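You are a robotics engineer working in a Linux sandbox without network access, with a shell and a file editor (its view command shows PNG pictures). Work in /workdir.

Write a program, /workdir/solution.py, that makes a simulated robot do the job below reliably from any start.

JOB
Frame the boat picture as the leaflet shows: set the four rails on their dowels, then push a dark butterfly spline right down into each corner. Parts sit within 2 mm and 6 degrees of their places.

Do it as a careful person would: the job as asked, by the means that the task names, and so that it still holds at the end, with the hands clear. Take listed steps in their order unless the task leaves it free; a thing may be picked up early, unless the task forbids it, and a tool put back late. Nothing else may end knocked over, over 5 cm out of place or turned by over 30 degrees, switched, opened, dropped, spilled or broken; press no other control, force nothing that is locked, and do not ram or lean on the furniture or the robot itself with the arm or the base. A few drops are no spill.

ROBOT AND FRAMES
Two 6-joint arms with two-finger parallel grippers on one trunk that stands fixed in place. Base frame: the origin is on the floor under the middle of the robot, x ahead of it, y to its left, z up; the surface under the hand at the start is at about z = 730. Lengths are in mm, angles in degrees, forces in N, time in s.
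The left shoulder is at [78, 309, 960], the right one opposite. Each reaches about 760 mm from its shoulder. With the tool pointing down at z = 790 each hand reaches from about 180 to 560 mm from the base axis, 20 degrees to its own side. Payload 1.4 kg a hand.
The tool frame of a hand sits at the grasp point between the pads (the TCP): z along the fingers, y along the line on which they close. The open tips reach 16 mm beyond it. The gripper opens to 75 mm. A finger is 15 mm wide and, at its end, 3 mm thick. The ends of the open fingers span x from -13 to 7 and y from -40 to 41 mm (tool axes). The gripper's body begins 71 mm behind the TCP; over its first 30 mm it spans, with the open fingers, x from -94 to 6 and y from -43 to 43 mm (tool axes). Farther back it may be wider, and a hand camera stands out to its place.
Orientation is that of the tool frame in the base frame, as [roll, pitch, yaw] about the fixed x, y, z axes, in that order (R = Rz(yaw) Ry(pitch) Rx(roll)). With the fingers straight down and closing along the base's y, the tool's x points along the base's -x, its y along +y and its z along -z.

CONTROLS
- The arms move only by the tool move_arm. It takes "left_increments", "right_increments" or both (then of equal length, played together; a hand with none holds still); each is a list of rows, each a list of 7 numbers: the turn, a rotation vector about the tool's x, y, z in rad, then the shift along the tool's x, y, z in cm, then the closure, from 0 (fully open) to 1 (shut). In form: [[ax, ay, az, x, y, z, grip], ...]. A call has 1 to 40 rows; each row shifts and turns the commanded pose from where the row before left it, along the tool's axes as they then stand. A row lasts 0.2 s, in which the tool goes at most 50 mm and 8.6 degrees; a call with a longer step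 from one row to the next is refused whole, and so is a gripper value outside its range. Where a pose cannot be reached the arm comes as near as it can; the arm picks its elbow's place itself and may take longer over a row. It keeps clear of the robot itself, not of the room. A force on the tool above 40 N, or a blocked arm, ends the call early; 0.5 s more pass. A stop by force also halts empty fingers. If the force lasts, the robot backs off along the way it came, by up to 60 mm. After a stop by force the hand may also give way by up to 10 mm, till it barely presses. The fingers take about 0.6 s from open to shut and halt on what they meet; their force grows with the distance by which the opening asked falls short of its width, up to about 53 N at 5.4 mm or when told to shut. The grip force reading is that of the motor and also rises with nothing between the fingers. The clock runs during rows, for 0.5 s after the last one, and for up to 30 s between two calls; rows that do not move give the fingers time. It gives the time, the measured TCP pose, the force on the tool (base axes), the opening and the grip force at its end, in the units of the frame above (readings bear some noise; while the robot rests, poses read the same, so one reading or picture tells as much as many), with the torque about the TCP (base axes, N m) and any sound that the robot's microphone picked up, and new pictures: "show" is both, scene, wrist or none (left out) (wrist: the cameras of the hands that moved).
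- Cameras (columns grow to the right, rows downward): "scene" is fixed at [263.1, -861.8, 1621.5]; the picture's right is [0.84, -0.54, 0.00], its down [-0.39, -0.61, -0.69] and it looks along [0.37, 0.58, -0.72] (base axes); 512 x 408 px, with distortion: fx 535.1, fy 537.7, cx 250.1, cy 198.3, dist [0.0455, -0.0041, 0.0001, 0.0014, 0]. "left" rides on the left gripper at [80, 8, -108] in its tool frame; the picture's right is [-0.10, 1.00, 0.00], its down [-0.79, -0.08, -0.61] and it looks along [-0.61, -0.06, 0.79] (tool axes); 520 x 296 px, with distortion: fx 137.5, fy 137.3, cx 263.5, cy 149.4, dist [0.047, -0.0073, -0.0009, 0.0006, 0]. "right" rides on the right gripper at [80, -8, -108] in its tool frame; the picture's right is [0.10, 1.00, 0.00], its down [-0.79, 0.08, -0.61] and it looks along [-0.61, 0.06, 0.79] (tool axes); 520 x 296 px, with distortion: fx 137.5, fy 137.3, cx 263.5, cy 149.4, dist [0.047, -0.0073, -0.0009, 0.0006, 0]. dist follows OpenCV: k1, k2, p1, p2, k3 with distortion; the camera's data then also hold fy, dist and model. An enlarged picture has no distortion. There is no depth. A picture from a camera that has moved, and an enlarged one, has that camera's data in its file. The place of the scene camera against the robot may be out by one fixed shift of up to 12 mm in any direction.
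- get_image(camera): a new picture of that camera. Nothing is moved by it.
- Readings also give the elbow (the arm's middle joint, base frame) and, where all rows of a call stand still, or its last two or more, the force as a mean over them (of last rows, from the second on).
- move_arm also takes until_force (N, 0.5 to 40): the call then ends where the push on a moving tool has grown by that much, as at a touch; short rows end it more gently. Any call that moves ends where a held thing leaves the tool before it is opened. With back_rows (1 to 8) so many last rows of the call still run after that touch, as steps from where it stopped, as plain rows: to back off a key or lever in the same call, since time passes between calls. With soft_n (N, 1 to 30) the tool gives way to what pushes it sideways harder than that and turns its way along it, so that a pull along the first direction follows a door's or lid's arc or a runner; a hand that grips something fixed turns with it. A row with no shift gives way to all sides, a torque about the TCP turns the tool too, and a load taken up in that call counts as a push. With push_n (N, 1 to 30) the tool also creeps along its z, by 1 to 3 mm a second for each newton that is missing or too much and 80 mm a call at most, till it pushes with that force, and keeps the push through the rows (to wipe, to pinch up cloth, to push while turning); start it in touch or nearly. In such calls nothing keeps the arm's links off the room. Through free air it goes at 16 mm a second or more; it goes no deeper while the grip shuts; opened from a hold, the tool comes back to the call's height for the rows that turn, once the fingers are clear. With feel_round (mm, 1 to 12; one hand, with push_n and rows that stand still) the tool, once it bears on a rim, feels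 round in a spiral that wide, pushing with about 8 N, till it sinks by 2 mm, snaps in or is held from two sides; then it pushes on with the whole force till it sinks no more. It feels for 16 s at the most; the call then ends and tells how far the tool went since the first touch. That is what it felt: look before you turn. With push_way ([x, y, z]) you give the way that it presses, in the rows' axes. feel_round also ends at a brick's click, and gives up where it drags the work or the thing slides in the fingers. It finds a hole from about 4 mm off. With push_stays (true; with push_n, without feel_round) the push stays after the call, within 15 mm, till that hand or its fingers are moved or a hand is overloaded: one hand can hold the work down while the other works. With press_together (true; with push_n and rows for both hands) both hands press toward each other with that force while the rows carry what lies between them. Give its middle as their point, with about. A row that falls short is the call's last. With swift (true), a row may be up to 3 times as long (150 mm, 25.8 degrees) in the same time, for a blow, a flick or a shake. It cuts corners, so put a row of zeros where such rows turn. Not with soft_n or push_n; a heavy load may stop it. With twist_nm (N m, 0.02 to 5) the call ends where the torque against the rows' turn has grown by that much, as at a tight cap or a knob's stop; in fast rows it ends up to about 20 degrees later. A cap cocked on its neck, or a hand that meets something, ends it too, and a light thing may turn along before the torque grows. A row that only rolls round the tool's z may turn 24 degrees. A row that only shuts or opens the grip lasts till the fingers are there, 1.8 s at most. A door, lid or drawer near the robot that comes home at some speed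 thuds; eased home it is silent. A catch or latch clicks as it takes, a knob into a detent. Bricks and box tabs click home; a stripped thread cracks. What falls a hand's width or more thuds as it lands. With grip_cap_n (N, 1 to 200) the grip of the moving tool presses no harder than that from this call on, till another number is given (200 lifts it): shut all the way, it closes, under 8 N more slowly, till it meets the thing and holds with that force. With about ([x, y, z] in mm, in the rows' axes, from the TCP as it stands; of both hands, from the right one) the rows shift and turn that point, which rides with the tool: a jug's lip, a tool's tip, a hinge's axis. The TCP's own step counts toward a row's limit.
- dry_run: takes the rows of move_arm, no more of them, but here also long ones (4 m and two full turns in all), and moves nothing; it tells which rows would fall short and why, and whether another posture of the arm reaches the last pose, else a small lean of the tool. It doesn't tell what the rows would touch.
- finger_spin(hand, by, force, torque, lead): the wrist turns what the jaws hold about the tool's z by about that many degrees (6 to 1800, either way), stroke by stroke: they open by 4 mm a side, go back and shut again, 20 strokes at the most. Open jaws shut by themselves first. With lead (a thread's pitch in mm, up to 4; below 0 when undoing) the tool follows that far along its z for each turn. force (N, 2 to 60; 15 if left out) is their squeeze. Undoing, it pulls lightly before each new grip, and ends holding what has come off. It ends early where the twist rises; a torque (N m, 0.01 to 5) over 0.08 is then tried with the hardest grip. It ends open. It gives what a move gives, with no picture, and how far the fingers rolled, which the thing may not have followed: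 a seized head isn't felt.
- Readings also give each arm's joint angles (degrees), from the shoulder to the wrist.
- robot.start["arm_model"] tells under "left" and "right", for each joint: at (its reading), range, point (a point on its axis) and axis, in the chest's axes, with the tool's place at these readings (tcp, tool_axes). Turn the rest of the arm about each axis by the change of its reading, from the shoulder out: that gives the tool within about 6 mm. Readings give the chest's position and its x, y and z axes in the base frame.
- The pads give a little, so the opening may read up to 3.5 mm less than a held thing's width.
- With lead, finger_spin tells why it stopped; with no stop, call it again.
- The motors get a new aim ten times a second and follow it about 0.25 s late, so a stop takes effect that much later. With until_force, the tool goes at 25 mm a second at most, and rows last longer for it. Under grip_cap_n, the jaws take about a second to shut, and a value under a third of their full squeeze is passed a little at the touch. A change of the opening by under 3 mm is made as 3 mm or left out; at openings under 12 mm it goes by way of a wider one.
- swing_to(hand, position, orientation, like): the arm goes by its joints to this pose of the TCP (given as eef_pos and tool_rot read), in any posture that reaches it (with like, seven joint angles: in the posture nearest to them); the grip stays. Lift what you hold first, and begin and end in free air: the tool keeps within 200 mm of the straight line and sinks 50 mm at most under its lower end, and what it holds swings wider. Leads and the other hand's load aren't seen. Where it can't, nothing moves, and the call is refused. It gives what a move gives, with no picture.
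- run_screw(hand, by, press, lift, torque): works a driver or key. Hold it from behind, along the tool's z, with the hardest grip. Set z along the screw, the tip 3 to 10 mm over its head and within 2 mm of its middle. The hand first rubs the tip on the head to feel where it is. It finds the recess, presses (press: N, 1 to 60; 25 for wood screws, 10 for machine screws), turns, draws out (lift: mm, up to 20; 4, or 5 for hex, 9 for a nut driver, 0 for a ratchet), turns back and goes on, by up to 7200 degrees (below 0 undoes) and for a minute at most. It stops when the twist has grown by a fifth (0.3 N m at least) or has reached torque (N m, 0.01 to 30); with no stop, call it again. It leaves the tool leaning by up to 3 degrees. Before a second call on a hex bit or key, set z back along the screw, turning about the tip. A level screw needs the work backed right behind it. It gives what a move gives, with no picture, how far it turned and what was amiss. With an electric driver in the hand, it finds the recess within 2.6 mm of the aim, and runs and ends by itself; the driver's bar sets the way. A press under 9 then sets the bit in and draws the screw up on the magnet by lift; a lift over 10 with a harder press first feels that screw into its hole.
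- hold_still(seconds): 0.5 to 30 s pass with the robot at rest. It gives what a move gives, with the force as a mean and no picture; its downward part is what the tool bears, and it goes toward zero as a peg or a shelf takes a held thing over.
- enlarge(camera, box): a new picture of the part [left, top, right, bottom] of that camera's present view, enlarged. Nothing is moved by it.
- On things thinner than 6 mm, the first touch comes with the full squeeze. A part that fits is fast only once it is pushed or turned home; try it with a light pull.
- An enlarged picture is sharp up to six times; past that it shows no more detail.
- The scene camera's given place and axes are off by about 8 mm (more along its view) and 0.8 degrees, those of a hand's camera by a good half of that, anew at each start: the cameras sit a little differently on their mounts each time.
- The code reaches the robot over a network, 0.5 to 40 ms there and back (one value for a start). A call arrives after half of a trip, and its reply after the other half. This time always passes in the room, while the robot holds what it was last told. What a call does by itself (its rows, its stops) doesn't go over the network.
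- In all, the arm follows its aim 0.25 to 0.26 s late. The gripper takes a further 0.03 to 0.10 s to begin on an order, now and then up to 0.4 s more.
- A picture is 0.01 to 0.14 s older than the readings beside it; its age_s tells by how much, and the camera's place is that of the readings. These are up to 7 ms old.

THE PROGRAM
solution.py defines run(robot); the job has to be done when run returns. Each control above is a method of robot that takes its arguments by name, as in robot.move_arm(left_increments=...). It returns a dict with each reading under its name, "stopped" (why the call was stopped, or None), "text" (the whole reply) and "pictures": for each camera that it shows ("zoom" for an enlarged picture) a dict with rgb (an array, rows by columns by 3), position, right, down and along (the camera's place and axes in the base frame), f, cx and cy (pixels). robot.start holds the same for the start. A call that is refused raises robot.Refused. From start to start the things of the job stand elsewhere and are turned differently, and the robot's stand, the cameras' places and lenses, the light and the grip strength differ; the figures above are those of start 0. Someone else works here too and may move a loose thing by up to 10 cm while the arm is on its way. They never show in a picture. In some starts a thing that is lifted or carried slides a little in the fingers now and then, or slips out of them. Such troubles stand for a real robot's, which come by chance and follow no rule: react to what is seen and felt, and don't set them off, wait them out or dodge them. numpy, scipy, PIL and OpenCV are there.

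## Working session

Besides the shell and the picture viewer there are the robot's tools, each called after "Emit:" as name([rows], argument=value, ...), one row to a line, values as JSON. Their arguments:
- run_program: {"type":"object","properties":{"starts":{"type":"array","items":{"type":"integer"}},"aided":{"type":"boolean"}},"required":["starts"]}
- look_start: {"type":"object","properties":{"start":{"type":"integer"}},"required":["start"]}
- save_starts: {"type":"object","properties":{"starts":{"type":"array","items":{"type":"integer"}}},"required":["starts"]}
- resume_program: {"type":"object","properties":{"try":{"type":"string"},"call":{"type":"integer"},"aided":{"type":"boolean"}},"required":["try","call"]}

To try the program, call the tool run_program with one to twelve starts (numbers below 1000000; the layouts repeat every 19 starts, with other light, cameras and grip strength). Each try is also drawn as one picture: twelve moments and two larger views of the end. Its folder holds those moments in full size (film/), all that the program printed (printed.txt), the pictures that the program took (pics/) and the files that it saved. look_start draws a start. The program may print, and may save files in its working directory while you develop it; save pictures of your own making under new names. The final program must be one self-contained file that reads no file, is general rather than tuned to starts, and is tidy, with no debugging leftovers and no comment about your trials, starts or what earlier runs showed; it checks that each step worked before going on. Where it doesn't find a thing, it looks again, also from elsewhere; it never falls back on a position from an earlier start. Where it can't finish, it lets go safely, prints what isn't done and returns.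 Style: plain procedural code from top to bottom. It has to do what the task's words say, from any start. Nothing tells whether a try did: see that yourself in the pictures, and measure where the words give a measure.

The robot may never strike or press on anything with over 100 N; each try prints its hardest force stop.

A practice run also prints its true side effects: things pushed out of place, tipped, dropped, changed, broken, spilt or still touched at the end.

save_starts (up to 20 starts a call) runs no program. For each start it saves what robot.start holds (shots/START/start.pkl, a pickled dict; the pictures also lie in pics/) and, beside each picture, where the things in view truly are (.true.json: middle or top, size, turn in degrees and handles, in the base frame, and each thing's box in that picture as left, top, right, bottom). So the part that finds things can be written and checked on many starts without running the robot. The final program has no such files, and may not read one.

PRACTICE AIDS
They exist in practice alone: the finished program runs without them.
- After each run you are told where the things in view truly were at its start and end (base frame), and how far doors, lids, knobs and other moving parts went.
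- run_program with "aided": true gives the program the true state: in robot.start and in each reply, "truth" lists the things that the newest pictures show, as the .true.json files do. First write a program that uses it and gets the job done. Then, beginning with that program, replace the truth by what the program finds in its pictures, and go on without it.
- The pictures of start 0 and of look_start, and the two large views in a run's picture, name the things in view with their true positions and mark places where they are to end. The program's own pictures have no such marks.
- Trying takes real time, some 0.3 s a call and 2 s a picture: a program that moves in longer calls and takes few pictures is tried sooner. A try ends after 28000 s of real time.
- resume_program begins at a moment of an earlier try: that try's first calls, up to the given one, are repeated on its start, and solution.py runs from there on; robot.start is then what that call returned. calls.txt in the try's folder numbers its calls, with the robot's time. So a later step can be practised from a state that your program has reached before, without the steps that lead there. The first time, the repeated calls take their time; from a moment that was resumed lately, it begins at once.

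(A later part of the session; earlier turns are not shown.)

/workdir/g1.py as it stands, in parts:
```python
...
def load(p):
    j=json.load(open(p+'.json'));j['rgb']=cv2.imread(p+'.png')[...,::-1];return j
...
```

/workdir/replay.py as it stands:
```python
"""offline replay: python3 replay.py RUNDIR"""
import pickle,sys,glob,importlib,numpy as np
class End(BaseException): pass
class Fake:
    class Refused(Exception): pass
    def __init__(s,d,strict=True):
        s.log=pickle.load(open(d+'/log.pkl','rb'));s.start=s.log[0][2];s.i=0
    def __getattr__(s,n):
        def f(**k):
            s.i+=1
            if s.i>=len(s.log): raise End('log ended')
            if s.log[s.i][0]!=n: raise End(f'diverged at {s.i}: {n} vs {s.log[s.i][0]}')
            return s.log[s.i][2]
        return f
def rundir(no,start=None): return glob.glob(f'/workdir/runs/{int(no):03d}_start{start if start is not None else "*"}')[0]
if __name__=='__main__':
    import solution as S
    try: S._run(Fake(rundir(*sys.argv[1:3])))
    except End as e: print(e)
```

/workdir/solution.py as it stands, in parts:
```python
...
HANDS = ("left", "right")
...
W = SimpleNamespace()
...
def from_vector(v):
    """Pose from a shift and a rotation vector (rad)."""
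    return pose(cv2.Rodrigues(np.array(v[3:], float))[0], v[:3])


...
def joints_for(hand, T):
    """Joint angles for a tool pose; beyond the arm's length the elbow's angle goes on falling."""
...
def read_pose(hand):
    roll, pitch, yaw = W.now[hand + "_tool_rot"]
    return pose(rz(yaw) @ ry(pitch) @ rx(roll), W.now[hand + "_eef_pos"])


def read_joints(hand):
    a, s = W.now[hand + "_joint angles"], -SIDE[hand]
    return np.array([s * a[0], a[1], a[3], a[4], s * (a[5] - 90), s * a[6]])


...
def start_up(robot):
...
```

View /workdir/v/a.png

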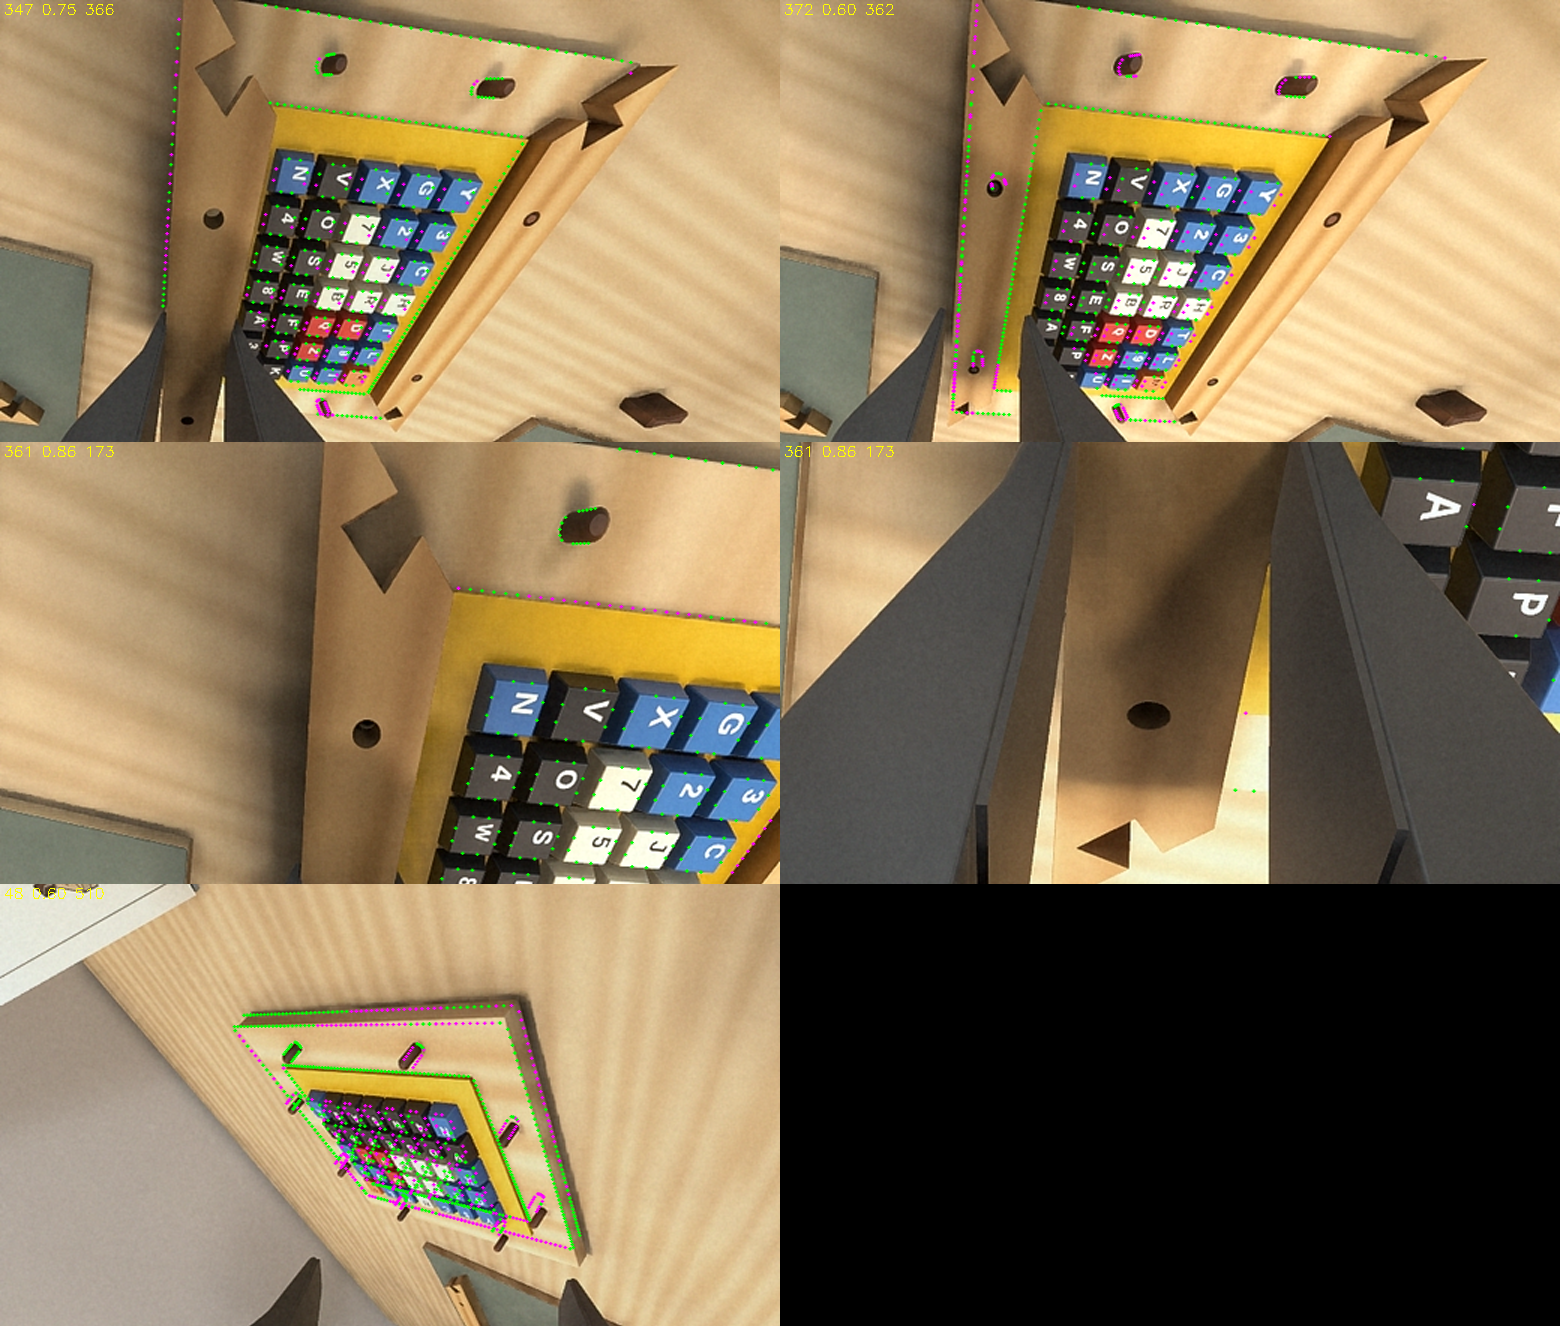

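```bash
cd /workdir; cat > j1.py <<'EOF'
from solution import *
import sys
from replay import rundir
np.set_printoptions(precision=2,suppress=True,linewidth=200,legacy='1.25')
def series(no,start):
    L=pickle.load(open(rundir(no,start)+'/log.pkl','rb'))
    class R: start=L[0][2]
    start_up(R);out=[]
    for i,(n,k,a) in enumerate(L[1:],1):
        if 't' in a: W.now=a
        for h in HANDS:
            if n=='move_arm' and h+'_increments' in k:
                qs=[joints_for(h,W.aim[h])]
                for r in k[h+'_increments']:
                    W.aim[h]=W.aim[h]@from_vector([*np.array(r[3:6])*10,*r[:3]]);qs.append(joints_for(h,W.aim[h]))
                if a['stopped'] or 'push_n' in k: W.aim[h]=read_pose(h)
                out.append((i,h,np.array(qs),read_joints(h),joints_for(h,read_pose(h)),a['t']))
    return out
if __name__=='__main__':
    O=series(10,4);prev={}
    for i,h,qs,q,q2,t in O:
        if h in prev and any(a<=i<=b for a,b in eval(sys.argv[1])):
            print(i,h[0],len(qs)-1,'dcmd',*[f'{v:6.2f}' for v in qs[-1]-qs[0]],'| dq',*[f'{v:6.2f}' for v in q2-prev[h]],'| err',*[f'{v:5.2f}' for v in q2-qs[-1]])
        prev[h]=q2
EOF
python j1.py "[(113,124),(143,154),(211,225),(243,272),(283,316)]"
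```

```text
113 r 17 dcmd   4.92 -10.85 -18.10  29.02   0.13 -92.60 | dq   4.96 -11.05 -17.86  28.80  -0.24 -91.57 | err  0.24 -0.05  0.25 -0.42  0.30  0.99
114 l 19 dcmd -63.72  52.77 -61.63  -3.40   0.04  -9.23 | dq -63.70  53.74 -62.90  -3.16   0.65  -9.17 | err -0.08  0.85 -1.32  0.67  0.21  0.42
116 l 5 dcmd   0.19   0.41   3.84  -4.43  -0.20  -0.51 | dq   0.36   0.15   3.96  -4.01   0.04  -0.24 | err  0.09  0.58 -1.20  1.09  0.45  0.69
117 l 2 dcmd  -0.11   0.21   0.40  -0.88  -0.24  -0.26 | dq  -0.20  -0.12   0.50  -0.70  -0.19  -0.49 | err  0.00  0.26 -1.11  1.28  0.51  0.46
118 l 2 dcmd   0.07   0.34  -0.09  -0.23  -0.07   0.18 | dq   0.02   0.17   0.46  -0.84  -0.09   0.02 | err -0.05  0.09 -0.55  0.67  0.49  0.30
119 l 4 dcmd   0.03   1.16   1.05  -2.00  -0.01   0.15 | dq   0.03   0.45   2.06  -2.62  -0.01  -0.07 | err -0.05 -0.63  0.46  0.05  0.49  0.08
120 l 2 dcmd   0.02   0.75  -0.79   0.34   0.00   0.23 | dq   0.00   1.48  -1.94   0.36   0.03   0.10 | err -0.07  0.10 -0.68  0.07  0.51 -0.05
121 l 2 dcmd   0.03  -0.59   0.98   0.00  -0.03   0.16 | dq   0.03  -0.28   1.02  -0.04  -0.04  -0.06 | err -0.07  0.41 -0.64  0.03  0.50 -0.27
122 l 2 dcmd   0.00  -0.36   0.10   0.02   0.04   0.20 | dq   0.06  -0.14   0.01   0.03   0.02   0.05 | err -0.02  0.63 -0.72  0.04  0.48 -0.41
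123 l 2 dcmd  -0.05  -0.23   0.09  -0.01   0.03   0.14 | dq  -0.02  -0.12   0.16   0.16   0.01   0.08 | err  0.02  0.74 -0.65  0.21  0.46 -0.48
124 l 3 dcmd   0.00   0.00   0.00   0.00   0.00   0.00 | dq  -0.00  -0.64   1.32  -0.88   0.11  -0.00 | err  0.01  0.11  0.67 -0.68  0.57 -0.48
143 l 16 dcmd  15.93  25.47 -20.06 -12.24  18.85 -69.32 | dq  15.94  25.09 -20.35 -12.00  17.87 -68.00 | err -0.01  0.14 -1.07  1.06 -0.34  0.74
145 l 6 dcmd  -0.16   1.87   2.38  -4.37   0.31  -0.92 | dq  -0.22   2.14   2.16  -4.13  -0.01  -1.02 | err -0.07  0.42 -1.29  1.30 -0.65  0.64
146 l 2 dcmd   0.14  -0.09   0.51  -0.68   0.32   0.10 | dq   0.19  -0.19   1.41  -1.41   0.41  -0.01 | err -0.03  0.32 -0.39  0.57 -0.57  0.54
147 l 2 dcmd  -0.01   0.04  -0.69   0.54  -0.05   0.13 | dq   0.04   0.08  -0.91   0.04   0.03   0.04 | err  0.02  0.36 -0.61  0.07 -0.48  0.45
148 l 2 dcmd  -0.05  -0.03   0.12   0.51  -0.10   0.11 | dq  -0.07   0.03  -0.14   0.72   0.18   0.03 | err  0.01  0.41 -0.88  0.28 -0.21  0.37
149 l 4 dcmd  -0.06   1.20   1.34  -2.49  -0.24  -0.01 | dq  -0.09   1.19   0.90  -1.49  -0.02   0.01 | err -0.02  0.40 -1.31  1.28  0.01  0.39
150 l 2 dcmd   0.07   0.19   0.43  -1.10  -0.20   0.01 | dq   0.03   0.04   1.33  -1.58  -0.09  -0.07 | err -0.05  0.26 -0.42  0.80  0.12  0.31
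151 l 2 dcmd   0.05   0.11  -0.70   0.29  -0.13   0.10 | dq   0.07   0.01  -1.04  -0.07  -0.06  -0.04 | err -0.04  0.15 -0.76  0.44  0.19  0.18
152 l 2 dcmd  -0.01   0.11   0.22   0.36  -0.11   0.15 | dq  -0.06  -0.31   1.51  -0.31  -0.04   0.04 | err -0.08 -0.27  0.53 -0.22  0.27  0.07
153 l 2 dcmd   0.04   0.41  -1.17   0.65  -0.05   0.09 | dq   0.04   0.07  -0.69   0.02   0.02   0.04 | err -0.08 -0.60  1.00 -0.84  0.34  0.02
154 l 3 dcmd   0.00   0.00   0.00   0.00   0.00   0.00 | dq   0.01   0.64  -1.46   0.92  -0.10   0.01 | err -0.07  0.03 -0.46  0.07  0.24  0.03
211 l 3 dcmd   0.00   0.00   0.00   0.00   0.00   0.00 | dq   0.05   0.47  -1.19   1.02   0.03   0.06 | err -0.20  0.69 -1.80  0.75  0.51 -0.84
212 l 6 dcmd   0.04  10.25  -8.51  -1.76   1.42   8.05 | dq   0.21   9.07  -5.83  -2.90   0.59   8.44 | err -0.04 -0.49  0.88 -0.39 -0.31 -0.45
215 l 5 dcmd  -0.08   0.50   4.18  -4.66   0.25   0.25 | dq  -0.24   1.43   1.82  -3.05   0.01   0.16 | err -0.20  0.44 -1.49  1.22 -0.56 -0.54
216 l 2 dcmd   0.19  -0.40   1.77  -1.53   0.26   0.15 | dq   0.15   0.05   1.77  -1.29   0.26   0.02 | err -0.24  0.90 -1.49  1.45 -0.56 -0.68
217 l 2 dcmd   0.07  -0.57   0.41  -0.49   0.06   0.13 | dq   0.08  -0.66   1.18  -1.20   0.18   0.04 | err -0.23  0.80 -0.73  0.75 -0.45 -0.77
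218 l 2 dcmd  -0.01  -0.01  -0.57   0.54  -0.13   0.12 | dq   0.03   0.12  -1.14   0.11  -0.01   0.01 | err -0.19  0.93 -1.29  0.31 -0.33 -0.88
219 l 2 dcmd  -0.04  -0.11   0.44   0.45  -0.17   0.14 | dq  -0.03  -0.74   1.88   0.17  -0.08   0.32 | err -0.18  0.30  0.15  0.03 -0.24 -0.70
220 l 4 dcmd  -0.06   1.47   0.40  -2.27  -0.05  -0.24 | dq   0.01   1.53  -0.94  -0.88   0.05   0.09 | err -0.11  0.35 -1.19  1.42 -0.14 -0.36
221 l 3 dcmd  -0.04   0.19   1.06  -1.39  -0.09  -0.29 | dq  -0.10   0.32   1.25  -1.58  -0.12  -0.08 | err -0.18  0.48 -0.99  1.23 -0.17 -0.16
222 l 2 dcmd   0.07  -0.11  -0.03   0.02   0.01  -0.19 | dq   0.00  -0.17   0.36  -0.29   0.01  -0.00 | err -0.25  0.42 -0.60  0.91 -0.16  0.03
223 l 2 dcmd   0.07   0.04  -0.35   0.28  -0.00  -0.19 | dq   0.04   0.12  -0.51   0.19   0.01  -0.07 | err -0.28  0.50 -0.76  0.82 -0.16  0.15
224 l 2 dcmd   0.04  -0.07   0.10   0.12  -0.02  -0.12 | dq   0.09  -0.17   0.57  -0.09   0.07  -0.01 | err -0.23  0.40 -0.29  0.60 -0.07  0.26
225 l 3 dcmd   0.00   0.00   0.00   0.00   0.00   0.00 | dq   0.02   0.02  -0.91   0.09  -0.02   0.01 | err -0.21  0.42 -1.21  0.69 -0.09  0.26
243 l 3 dcmd   0.00   0.00   0.00   0.00   0.00   0.00 | dq  -0.15   0.00   0.01  -0.02  -0.22   0.05 | err -0.34 -0.02 -0.13 -0.18  0.21 -0.82
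244 l 19 dcmd  -8.73 -29.27  50.34 -41.08  -0.17 106.15 | dq  -8.61 -29.61  50.29 -39.98  -0.01 106.25 | err -0.22 -0.36 -0.18  0.92  0.37 -0.71
247 l 6 dcmd  -0.19   5.58   1.67  -7.60  -0.31   0.21 | dq  -0.04   5.70   1.61  -7.54  -0.13   0.55 | err -0.07 -0.25 -0.24  0.98  0.55 -0.38
248 l 2 dcmd  -0.03   0.50   0.22  -0.85  -0.21  -0.15 | dq   0.03   0.41   0.27  -0.90  -0.03   0.03 | err -0.01 -0.34 -0.19  0.93  0.73 -0.20
249 l 4 dcmd  -0.11   3.94   0.61  -4.48  -0.18  -0.22 | dq  -0.30   4.15   0.65  -4.67  -0.25  -0.09 | err -0.20 -0.13 -0.15  0.73  0.66 -0.07
250 l 2 dcmd   0.21   0.23   0.03  -0.29   0.04  -0.08 | dq   0.02   0.28   0.03  -0.34  -0.10  -0.08 | err -0.39 -0.07 -0.15  0.69  0.52 -0.07
251 l 3 dcmd   0.00   0.00   0.00   0.00   0.00   0.00 | dq   0.12  -0.01  -0.03   0.04  -0.00   0.02 | err -0.26 -0.09 -0.18  0.72  0.52 -0.05
252 l 8 dcmd  -0.00 -11.93  -3.21  15.14  -0.00   0.00 | dq  -0.32 -11.84  -3.08  14.48  -0.07  -0.03 | err -0.58  0.00 -0.05  0.06  0.45 -0.07
255 l 20 dcmd -46.28  30.02 -46.49  16.68   0.97 -151.06 | dq -45.80  30.18 -47.27  16.91   0.59 -150.51 | err -0.10  0.16 -0.83  0.29  0.07  0.47
259 l 5 dcmd   0.35   1.43   2.48  -3.98   0.66  -0.16 | dq   0.26   1.19   2.65  -3.35   0.05  -0.14 | err -0.20 -0.09 -0.66  0.92 -0.54  0.50
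262 l 3 dcmd   0.27   0.82   0.11  -1.33   0.58  -0.07 | dq   0.22   0.68   0.49  -1.73   0.44  -0.20 | err -0.25 -0.23 -0.28  0.52 -0.68  0.37
265 l 2 dcmd   0.09   0.56  -0.20  -0.26   0.15   0.09 | dq   0.08   0.72  -0.21  -0.21   0.27  -0.02 | err -0.25 -0.08 -0.29  0.57 -0.56  0.26
268 l 2 dcmd   0.06  -0.09  -0.06  -0.05  -0.05   0.21 | dq   0.12  -0.01  -0.08  -0.04   0.15   0.02 | err -0.18 -0.00 -0.30  0.58 -0.36  0.06
271 l 6 dcmd  -0.00   1.08   0.41  -1.49   0.00  -0.00 | dq   0.11   0.74   0.63  -1.51   0.00   0.01 | err -0.07 -0.34 -0.09  0.56 -0.36  0.07
272 l 6 dcmd   0.00   1.30   0.39  -1.69   0.00   0.00 | dq  -0.05   1.37   0.15  -1.30   0.06   0.05 | err -0.12 -0.27 -0.33  0.95 -0.29  0.12
283 r 8 dcmd -14.08   7.25  -6.13  -3.17 -11.79 -11.98 | dq -14.06   7.65  -7.13  -2.21 -10.46 -11.80 | err  0.09  0.18 -0.78  0.89  0.80  0.67
286 r 6 dcmd   0.36   0.42   4.70  -5.41  -0.67  -0.35 | dq   0.19   0.64   3.82  -4.52  -1.05  -0.74 | err -0.08  0.40 -1.67  1.77  0.43  0.29
287 r 2 dcmd   0.08  -0.23   1.44  -1.42   0.25   0.20 | dq   0.04  -0.60   3.58  -2.88   0.01   0.03 | err -0.12  0.03  0.47  0.31  0.19  0.12
288 r 3 dcmd   0.00   0.00   0.00   0.00   0.00   0.00 | dq  -0.00  -0.06   0.12  -0.16  -0.00   0.00 | err -0.13 -0.04  0.59  0.15  0.18  0.12
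289 r 7 dcmd   0.00  -0.61  -8.34   8.94   0.00   0.00 | dq  -0.03  -1.05  -8.09   7.95  -0.03  -0.07 | err -0.15 -0.49  0.83 -0.84  0.15  0.06
290 r 8 dcmd  13.71  -6.34   7.22   1.64  12.22  12.12 | dq  13.85  -6.02   7.38   1.57  11.47  11.65 | err -0.01 -0.17  1.00 -0.91 -0.59 -0.41
293 r 3 dcmd   0.00   0.00   0.00   0.00   0.00   0.00 | dq   0.09  -0.20   0.34  -0.09   0.21   0.06 | err  0.07 -0.37  1.34 -1.00 -0.39 -0.35
294 r 27 dcmd -15.65   7.28  -6.32  -2.99 -12.03 166.59 | dq -15.79   7.20  -7.59  -1.43 -11.30 166.38 | err -0.07 -0.44  0.07  0.55  0.35 -0.56
297 r 6 dcmd  -0.03   0.57   5.09  -5.82  -0.31   0.51 | dq  -0.12   0.59   4.62  -5.32  -0.21   0.53 | err -0.15 -0.42 -0.39  1.05  0.45 -0.54
298 r 2 dcmd  -0.04  -0.05   1.09  -1.11  -0.14  -0.09 | dq  -0.00   0.34   0.66  -0.70   0.01  -0.02 | err -0.11 -0.04 -0.82  1.46  0.61 -0.47
299 r 2 dcmd  -0.07  -0.40   0.60  -0.53  -0.16  -0.09 | dq   0.01  -0.24   1.39  -1.15  -0.18   0.14 | err -0.03  0.12 -0.03  0.84  0.59 -0.24
300 r 3 dcmd   0.00   0.00   0.00   0.00   0.00   0.00 | dq   0.02   0.11  -0.20  -0.11  -0.00   0.03 | err -0.02  0.23 -0.23  0.74  0.58 -0.21
301 r 7 dcmd   0.00  -0.50  -8.55   9.05   0.00   0.00 | dq  -0.01  -0.87  -8.31   7.99  -0.06  -0.04 | err -0.02 -0.15  0.00 -0.32  0.53 -0.26
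302 r 27 dcmd  15.36  -7.11   8.50   1.20  12.65 -166.92 | dq  15.31  -6.35   7.53   2.45  11.67 -166.01 | err -0.08  0.61 -0.96  0.93 -0.46  0.65
305 r 3 dcmd   0.00   0.00   0.00   0.00   0.00   0.00 | dq   0.00  -0.18   0.30  -0.22   0.02  -0.01 | err -0.07  0.43 -0.67  0.71 -0.44  0.64
306 r 27 dcmd -15.06   7.56  -6.84  -2.76 -12.07 166.42 | dq -15.01   7.12  -6.11  -2.87 -11.01 165.43 | err -0.02  0.00  0.07  0.60  0.62 -0.36
309 r 5 dcmd  -0.27   0.89   3.81  -5.29  -0.53   0.50 | dq  -0.36   0.89   3.29  -4.87  -0.57   0.37 | err -0.11  0.01 -0.45  1.02  0.57 -0.49
310 r 2 dcmd  -0.05  -0.02   1.04  -0.99  -0.03   0.02 | dq   0.01   0.22   0.71  -0.82  -0.08   0.12 | err -0.05  0.24 -0.78  1.19  0.52 -0.39
311 r 4 dcmd   0.00   0.82   1.81  -2.69   0.05  -0.02 | dq   0.04   0.27   2.25  -2.82  -0.00   0.05 | err -0.02 -0.30 -0.35  1.06  0.47 -0.32
312 r 2 dcmd  -0.09   0.45   0.03  -0.28   0.04  -0.14 | dq  -0.09   0.07   0.75  -1.01  -0.02  -0.08 | err -0.02 -0.69  0.37  0.33  0.41 -0.26
313 r 2 dcmd  -0.03   0.36  -0.57   0.60   0.05  -0.09 | dq  -0.04  -0.25   1.00  -0.64  -0.30   0.01 | err -0.03 -1.29  1.94 -0.91  0.05 -0.16
314 r 2 dcmd  -0.00   0.63  -1.57   1.23   0.32  -0.11 | dq   0.01   1.81  -4.19   2.37   0.00   0.01 | err -0.02 -0.10 -0.67  0.24 -0.27 -0.03
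315 r 2 dcmd  -0.00  -1.04   2.26  -0.94   0.32  -0.11 | dq   0.04  -0.63   1.82  -0.79   0.02   0.02 | err  0.03  0.31 -1.11  0.39 -0.57  0.09
316 r 3 dcmd   0.00   0.00   0.00   0.00   0.00   0.00 | dq  -0.05  -1.13   2.13  -0.79  -0.02  -0.16 | err -0.02 -0.82  1.02 -0.41 -0.59 -0.07
```

```bash
cd /workdir && ls && wc -l src/*.py && cat mk.sh dev_tail.py && cat src/a_head.py src/b_arm.py
```

```text
ba.py
dev_tail.py
dump.py
dv.py
e2.py
e3.py
e4.py
g1.py
g10.py
g11.py
g2.py
g3.py
g4.py
g5.py
g6.py
g7.py
g8.py
g9.py
j1.py
kin.py
lay.py
mk.sh
p1.py
pics
replay.py
rp.py
runs
sheet.py
shots
sol.py
solution.py
src
start0
t1.py
t2.py
t3.py
t4.py
t5.py
t6.py
t7.py
t8.py
t9.py
trk.py
v
ver
xlib.py
  101 src/a_head.py
  190 src/b_arm.py
  202 src/c_cam.py
  103 src/d_shapes.py
  246 src/e_look.py
  255 src/f_find.py
  268 src/g_plan.py
  322 src/h_do.py
   59 src/z_run.py
 1746 total
cat src/*.py | grep -v '#dev$' > sol.py
cat src/*.py dev_tail.py > solution.py


# ---- development wrapper
import pickle, traceback, time as _time
np.set_printoptions(precision=1, suppress=True, linewidth=200, legacy='1.25')
DEG = np.array([1, 1, 1, 57.3, 57.3, 57.3])
NOTES = []
def _r(a):
    if isinstance(a, (float, np.floating)): return round(float(a), 2)
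    if isinstance(a, (list, tuple)): return [_r(b) for b in a]
    if isinstance(a, np.ndarray): return _r(a.round(1).tolist())
    return a
def note(*a):
    NOTES.append(f"{len(getattr(W.robot, 'log', [])) - 1 if not hasattr(W.robot, 'i') else W.robot.i} " + " ".join(str(_r(b)) for b in a))
    if ECHO: print(NOTES[-1])
ECHO = False
_run = run
class _Spy:
    def __init__(s, r):
        s.r = r; s.start = r.start; s.Refused = r.Refused; s.log = [('start', {}, r.start)]
    def __getattr__(s, n):
        if n == 'i': raise AttributeError
        def f(**k):
            a = getattr(s.r, n)(**k); s.log.append((n, k, a))
            if a.get('stopped'): note('STOPPED', a['stopped'])
            return a
        return f
def run(robot):
    spy = _Spy(robot); t = _time.process_time(); NOTES.clear()
    try:
        _run(spy)
    except Exception:
        print(traceback.format_exc()[-600:])
    finally:
        pickle.dump(spy.log, open('log.pkl', 'wb'))
        open('notes.txt', 'w').write("\n".join(NOTES) + "\n")
        print('calls', len(spy.log), 'cpu', round(_time.process_time() - t), 't', W.now['t'])
"""Frame the boat picture: four rails onto their dowels, then a spline into each corner.

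Lengths are in mm and angles in degrees. Poses are 4 x 4 matrices in the base frame.
Everything is found with the hand cameras, by fitting the edges of the parts' shapes.
"""
import itertools
import math
from types import SimpleNamespace

import cv2
import numpy as np
from scipy.ndimage import gaussian_filter1d

HANDS = ("left", "right")
SIDE = {"left": 1, "right": -1}

# The robot and all that is learnt about the scene during one run.
W = SimpleNamespace()


# ---------------------------------------------------------------- poses

def rx(deg):
    c, s = math.cos(math.radians(deg)), math.sin(math.radians(deg))
    return np.array([[1, 0, 0], [0, c, -s], [0, s, c]])


def ry(deg):
    c, s = math.cos(math.radians(deg)), math.sin(math.radians(deg))
    return np.array([[c, 0, s], [0, 1, 0], [-s, 0, c]])


def rz(deg):
    c, s = math.cos(math.radians(deg)), math.sin(math.radians(deg))
    return np.array([[c, -s, 0], [s, c, 0], [0, 0, 1]])


def pose(R=None, p=(0, 0, 0)):
    T = np.eye(4)
    if R is not None:
        T[:3, :3] = R
    T[:3, 3] = p
    return T


def inv(T):
    return pose(T[:3, :3].T, -T[:3, :3].T @ T[:3, 3])


def apply(T, points):
    return np.asarray(points, float) @ T[:3, :3].T + T[:3, 3]


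def shifted(T, by):
    return pose(T[:3, :3], T[:3, 3] + by)


def raised(T, by):
    return shifted(T, (0, 0, by))


def from_vector(v):
    """Pose from a shift and a rotation vector (rad)."""
    return pose(cv2.Rodrigues(np.array(v[3:], float))[0], v[:3])


def to_vector(T):
    R = T[:3, :3]
    axis = np.array([R[2, 1] - R[1, 2], R[0, 2] - R[2, 0], R[1, 0] - R[0, 1]]) / 2
    sine = np.linalg.norm(axis)
    return np.r_[T[:3, 3], axis * math.atan2(sine, (np.trace(R) - 1) / 2) / max(sine, 1e-12)]


def apart(A, B):
    """Distance and angle between two poses."""
    cosine = (np.trace(A[:3, :3].T @ B[:3, :3]) - 1) / 2
    return np.linalg.norm(A[:3, 3] - B[:3, 3]), math.degrees(math.acos(np.clip(cosine, -1, 1)))


def bearing(v):
    return math.degrees(math.atan2(v[1], v[0]))


def tilt(v):
    """Angle between a line and the vertical."""
    return math.degrees(math.atan2(math.hypot(v[0], v[1]), abs(v[2])))


def flat(v):
    return np.array([v[0], v[1], 0.0])


def unit(v):
    return np.asarray(v, float) / max(np.linalg.norm(v), 1e-9)


def pointing_down(yaw, pitch=0, roll=0):
    """Tool axes with x along yaw; a positive pitch brings the camera's side down."""
    return rz(yaw) @ rx(180 + roll) @ ry(-pitch)


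# ---------------------------------------------------------------- arms

UPPER_ARM, FOREARM, WRIST = 264.0, np.array([-60.0, 0, 245]), 74.0
FLANGE_TO_TCP = np.array([44, 0, 166.3])
FULL_OPENING = 75.0


def arm_base(hand):
    return W.chest + (60, 300 * SIDE[hand], 0)


def forward(hand, q):
    """Tool pose for the six joint angles."""
    R = rz(q[0])
    p = arm_base(hand) + R[:, 0] * 20
    R = R @ ry(q[1])
    p = p + R[:, 2] * UPPER_ARM
    R = R @ ry(q[2])
    p = p + R @ FOREARM
    R = R @ ry(q[3])
    p = p + R[:, 2] * WRIST
    R = R @ rx(q[4]) @ rz(q[5])
    return pose(R, p + R @ FLANGE_TO_TCP)


def joints_for(hand, T):
    """Joint angles for a tool pose; beyond the arm's length the elbow's angle goes on falling."""
    w = T[:3, 3] - T[:3, :3] @ FLANGE_TO_TCP - arm_base(hand)
    swing = bearing(w)
    M = rz(-swing) @ T[:3, :3]
    dip = math.atan2(M[0, 2], M[2, 2]) % (2 * math.pi)
    u = math.hypot(w[0], w[1]) - 20 - WRIST * math.sin(dip)
    v = w[2] - WRIST * math.cos(dip)
    fore = math.hypot(FOREARM[0], FOREARM[2])
    cosine = (u * u + v * v - UPPER_ARM ** 2 - fore ** 2) / (2 * UPPER_ARM * fore)
    bend = math.acos(max(cosine, -1)) if cosine < 1 else 1 - cosine
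    shoulder = math.atan2(u, v) - math.atan2(fore * math.sin(bend), UPPER_ARM + fore * math.cos(bend))
    elbow = bend + math.atan2(-FOREARM[0], FOREARM[2])
    side = math.asin(max(-1, min(1, -M[1, 2])))
    return np.r_[swing, np.degrees([shoulder, elbow, dip - shoulder - elbow, side, math.atan2(M[1, 0], M[1, 1])])]


def seat_error(hand, errors):
    """How the arm's base is shifted and tilted. Its errors are six joint offsets, a shift and a tilt."""
    base = pose(None, arm_base(hand))
    return base @ pose(rx(errors[9]) @ ry(errors[10]), errors[6:9]) @ inv(base)


def set_errors(hand, errors):
    W.errors[hand], W.unseat[hand] = errors, inv(seat_error(hand, errors))


def corrected(hand, read, q, errors):
    """The true pose of a tool that is read, or commanded, at a pose with the joint angles q."""
    return seat_error(hand, errors) @ forward(hand, q + errors[:6]) @ inv(forward(hand, q)) @ read


def motor_angles(hand, T):
    return joints_for(hand, W.unseat[hand] @ T) - W.errors[hand][:6]


def slack(hand, T):
    """How many degrees the joints have to spare at a pose; below zero it is out of reach."""
    q = motor_angles(hand, T)
    return min(q[2] - 29, 150 - q[2], 85 - abs(q[3]), 70 - abs(q[4]), 115 - abs(q[5]))


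def call(name, **arguments):
    reply = getattr(W.robot, name)(**arguments)
    if "t" in reply:
        W.now = reply
    return reply


def read_pose(hand):
    roll, pitch, yaw = W.now[hand + "_tool_rot"]
    return pose(rz(yaw) @ ry(pitch) @ rx(roll), W.now[hand + "_eef_pos"])


def read_joints(hand):
    a, s = W.now[hand + "_joint angles"], -SIDE[hand]
    return np.array([s * a[0], a[1], a[3], a[4], s * (a[5] - 90), s * a[6]])


def tool_pose(hand):
    return corrected(hand, read_pose(hand), read_joints(hand), W.errors[hand])


def aimed_pose(hand):
    return corrected(hand, W.aim[hand], joints_for(hand, W.aim[hand]), W.errors[hand])


def opening(hand):
    return W.now[hand + "_gripper_width"]


def play(hand, aims, rest=1, **options):
    """Command the aims row by row. False if the robot stopped early."""
    rows, at = [], W.aim[hand]
    for aim in aims:
        v = to_vector(inv(at) @ aim)
        rows.append([*map(float, v[3:]), *map(float, v[:3] / 10), W.closure[hand]])
        at = aim
    rows += [[0.0] * 6 + [W.closure[hand]]] * rest
    for first in range(0, len(rows), 40):
        reply = call("move_arm", **{hand + "_increments": rows[first:first + 40]}, **options)
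        if reply["stopped"]:
            call("hold_still", seconds=0.5)
            W.aim[hand] = read_pose(hand)
            return False
    W.aim[hand] = at
    return True


def path_to(hand, start, goal, speed):
    """Aims from start to goal: the wrist swings round the arm's base and the tool's height changes evenly."""
    q0, q1 = joints_for(hand, start), joints_for(hand, goal)
    base = arm_base(hand)
    r0, r1 = (np.linalg.norm((apply(T, -FLANGE_TO_TCP) - base)[:2]) for T in (start, goal))
    count = max(1, math.ceil(apart(start, goal)[0] / speed))
    while True:
        aims = []
        for s in np.arange(1, count) / count:
            q = q0 + s * (q1 - q0)
            R = forward(hand, q)[:3, :3]
            p = base + rz(q[0])[:, 0] * (r0 + s * (r1 - r0)) + R @ FLANGE_TO_TCP
            aims.append(pose(R, (p[0], p[1], start[2, 3] + s * (goal[2, 3] - start[2, 3]))))
        aims.append(goal)
        steps = [apart(a, b) for a, b in zip([start] + aims, aims)]
        excess = max(max(d / 45, angle / min(8, speed / 4 + 1)) for d, angle in steps)
        if excess <= 1 or count > 150:
            return aims
        count = math.ceil(count * excess)


def move(hand, *goals, speed=30, rest=1):
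    """Take the tool through the goals, at so many mm a row."""
    aims = [W.aim[hand]]
    for goal in goals:
        q = motor_angles(hand, goal)
        q[2] = max(q[2], 20)
        aims += path_to(hand, aims[-1], forward(hand, q), speed)
    return play(hand, aims[1:], rest)


def nudge(hand, goal, gain=1.0):
    """Shift the aim by what the tool still lacks to a goal nearby."""
    lack = to_vector(inv(tool_pose(hand)) @ goal)
    aim = W.aim[hand] @ from_vector(gain * lack)
    return play(hand, path_to(hand, W.aim[hand], aim, 6))


def settle(hand, goal, within=1.0):
    """Make up for friction and sag until the tool is at a goal. False if something is in its way."""
    before = math.inf
    for _ in range(5):
        distance, angle = apart(tool_pose(hand), goal)
        note("      settle", (tool_pose(hand) - goal)[:3, 3], angle, (aimed_pose(hand) - goal)[:3, 3], W.now[hand + "_contact_force"])  #dev
        if distance < within and angle < within:
            break
        if distance > max(5, 0.8 * before) or not nudge(hand, goal, 0.9):
            return False
        before = distance
    return True


def lift(hand, by, speed=8):
    return play(hand, path_to(hand, W.aim[hand], raised(W.aim[hand], by), speed))


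def slide(hand, shift):
    """Drag what the fingers have along the table, then ease off the pull."""
    start, aim = tool_pose(hand)[:3, 3], W.aim[hand]
    for _ in range(int(np.linalg.norm(shift) / 22) + 3):
        lack = start + shift - tool_pose(hand)[:3, 3]
        note("      slide", lack, apart(tool_pose(hand), aim)[1], W.now[hand + "_contact_force"], opening(hand))  #dev
        step = flat(lack) * min(1, 22 / max(np.linalg.norm(lack), 1)) + (0, 0, 0.6 * lack[2])
        if np.linalg.norm(lack) < 4:
            break
        if not play(hand, path_to(hand, W.aim[hand], shifted(W.aim[hand], step), 8), rest=0):
            return
    eased = shifted(aim, flat(tool_pose(hand)[:3, 3] - start) + (0, 0, (W.aim[hand] - aim)[2, 3]))
    play(hand, path_to(hand, W.aim[hand], eased, 8))


def set_opening(hand, width):
    W.closure[hand] = float(np.clip(1 - width / FULL_OPENING, 0, 1))
    play(hand, [], rest=3)
```

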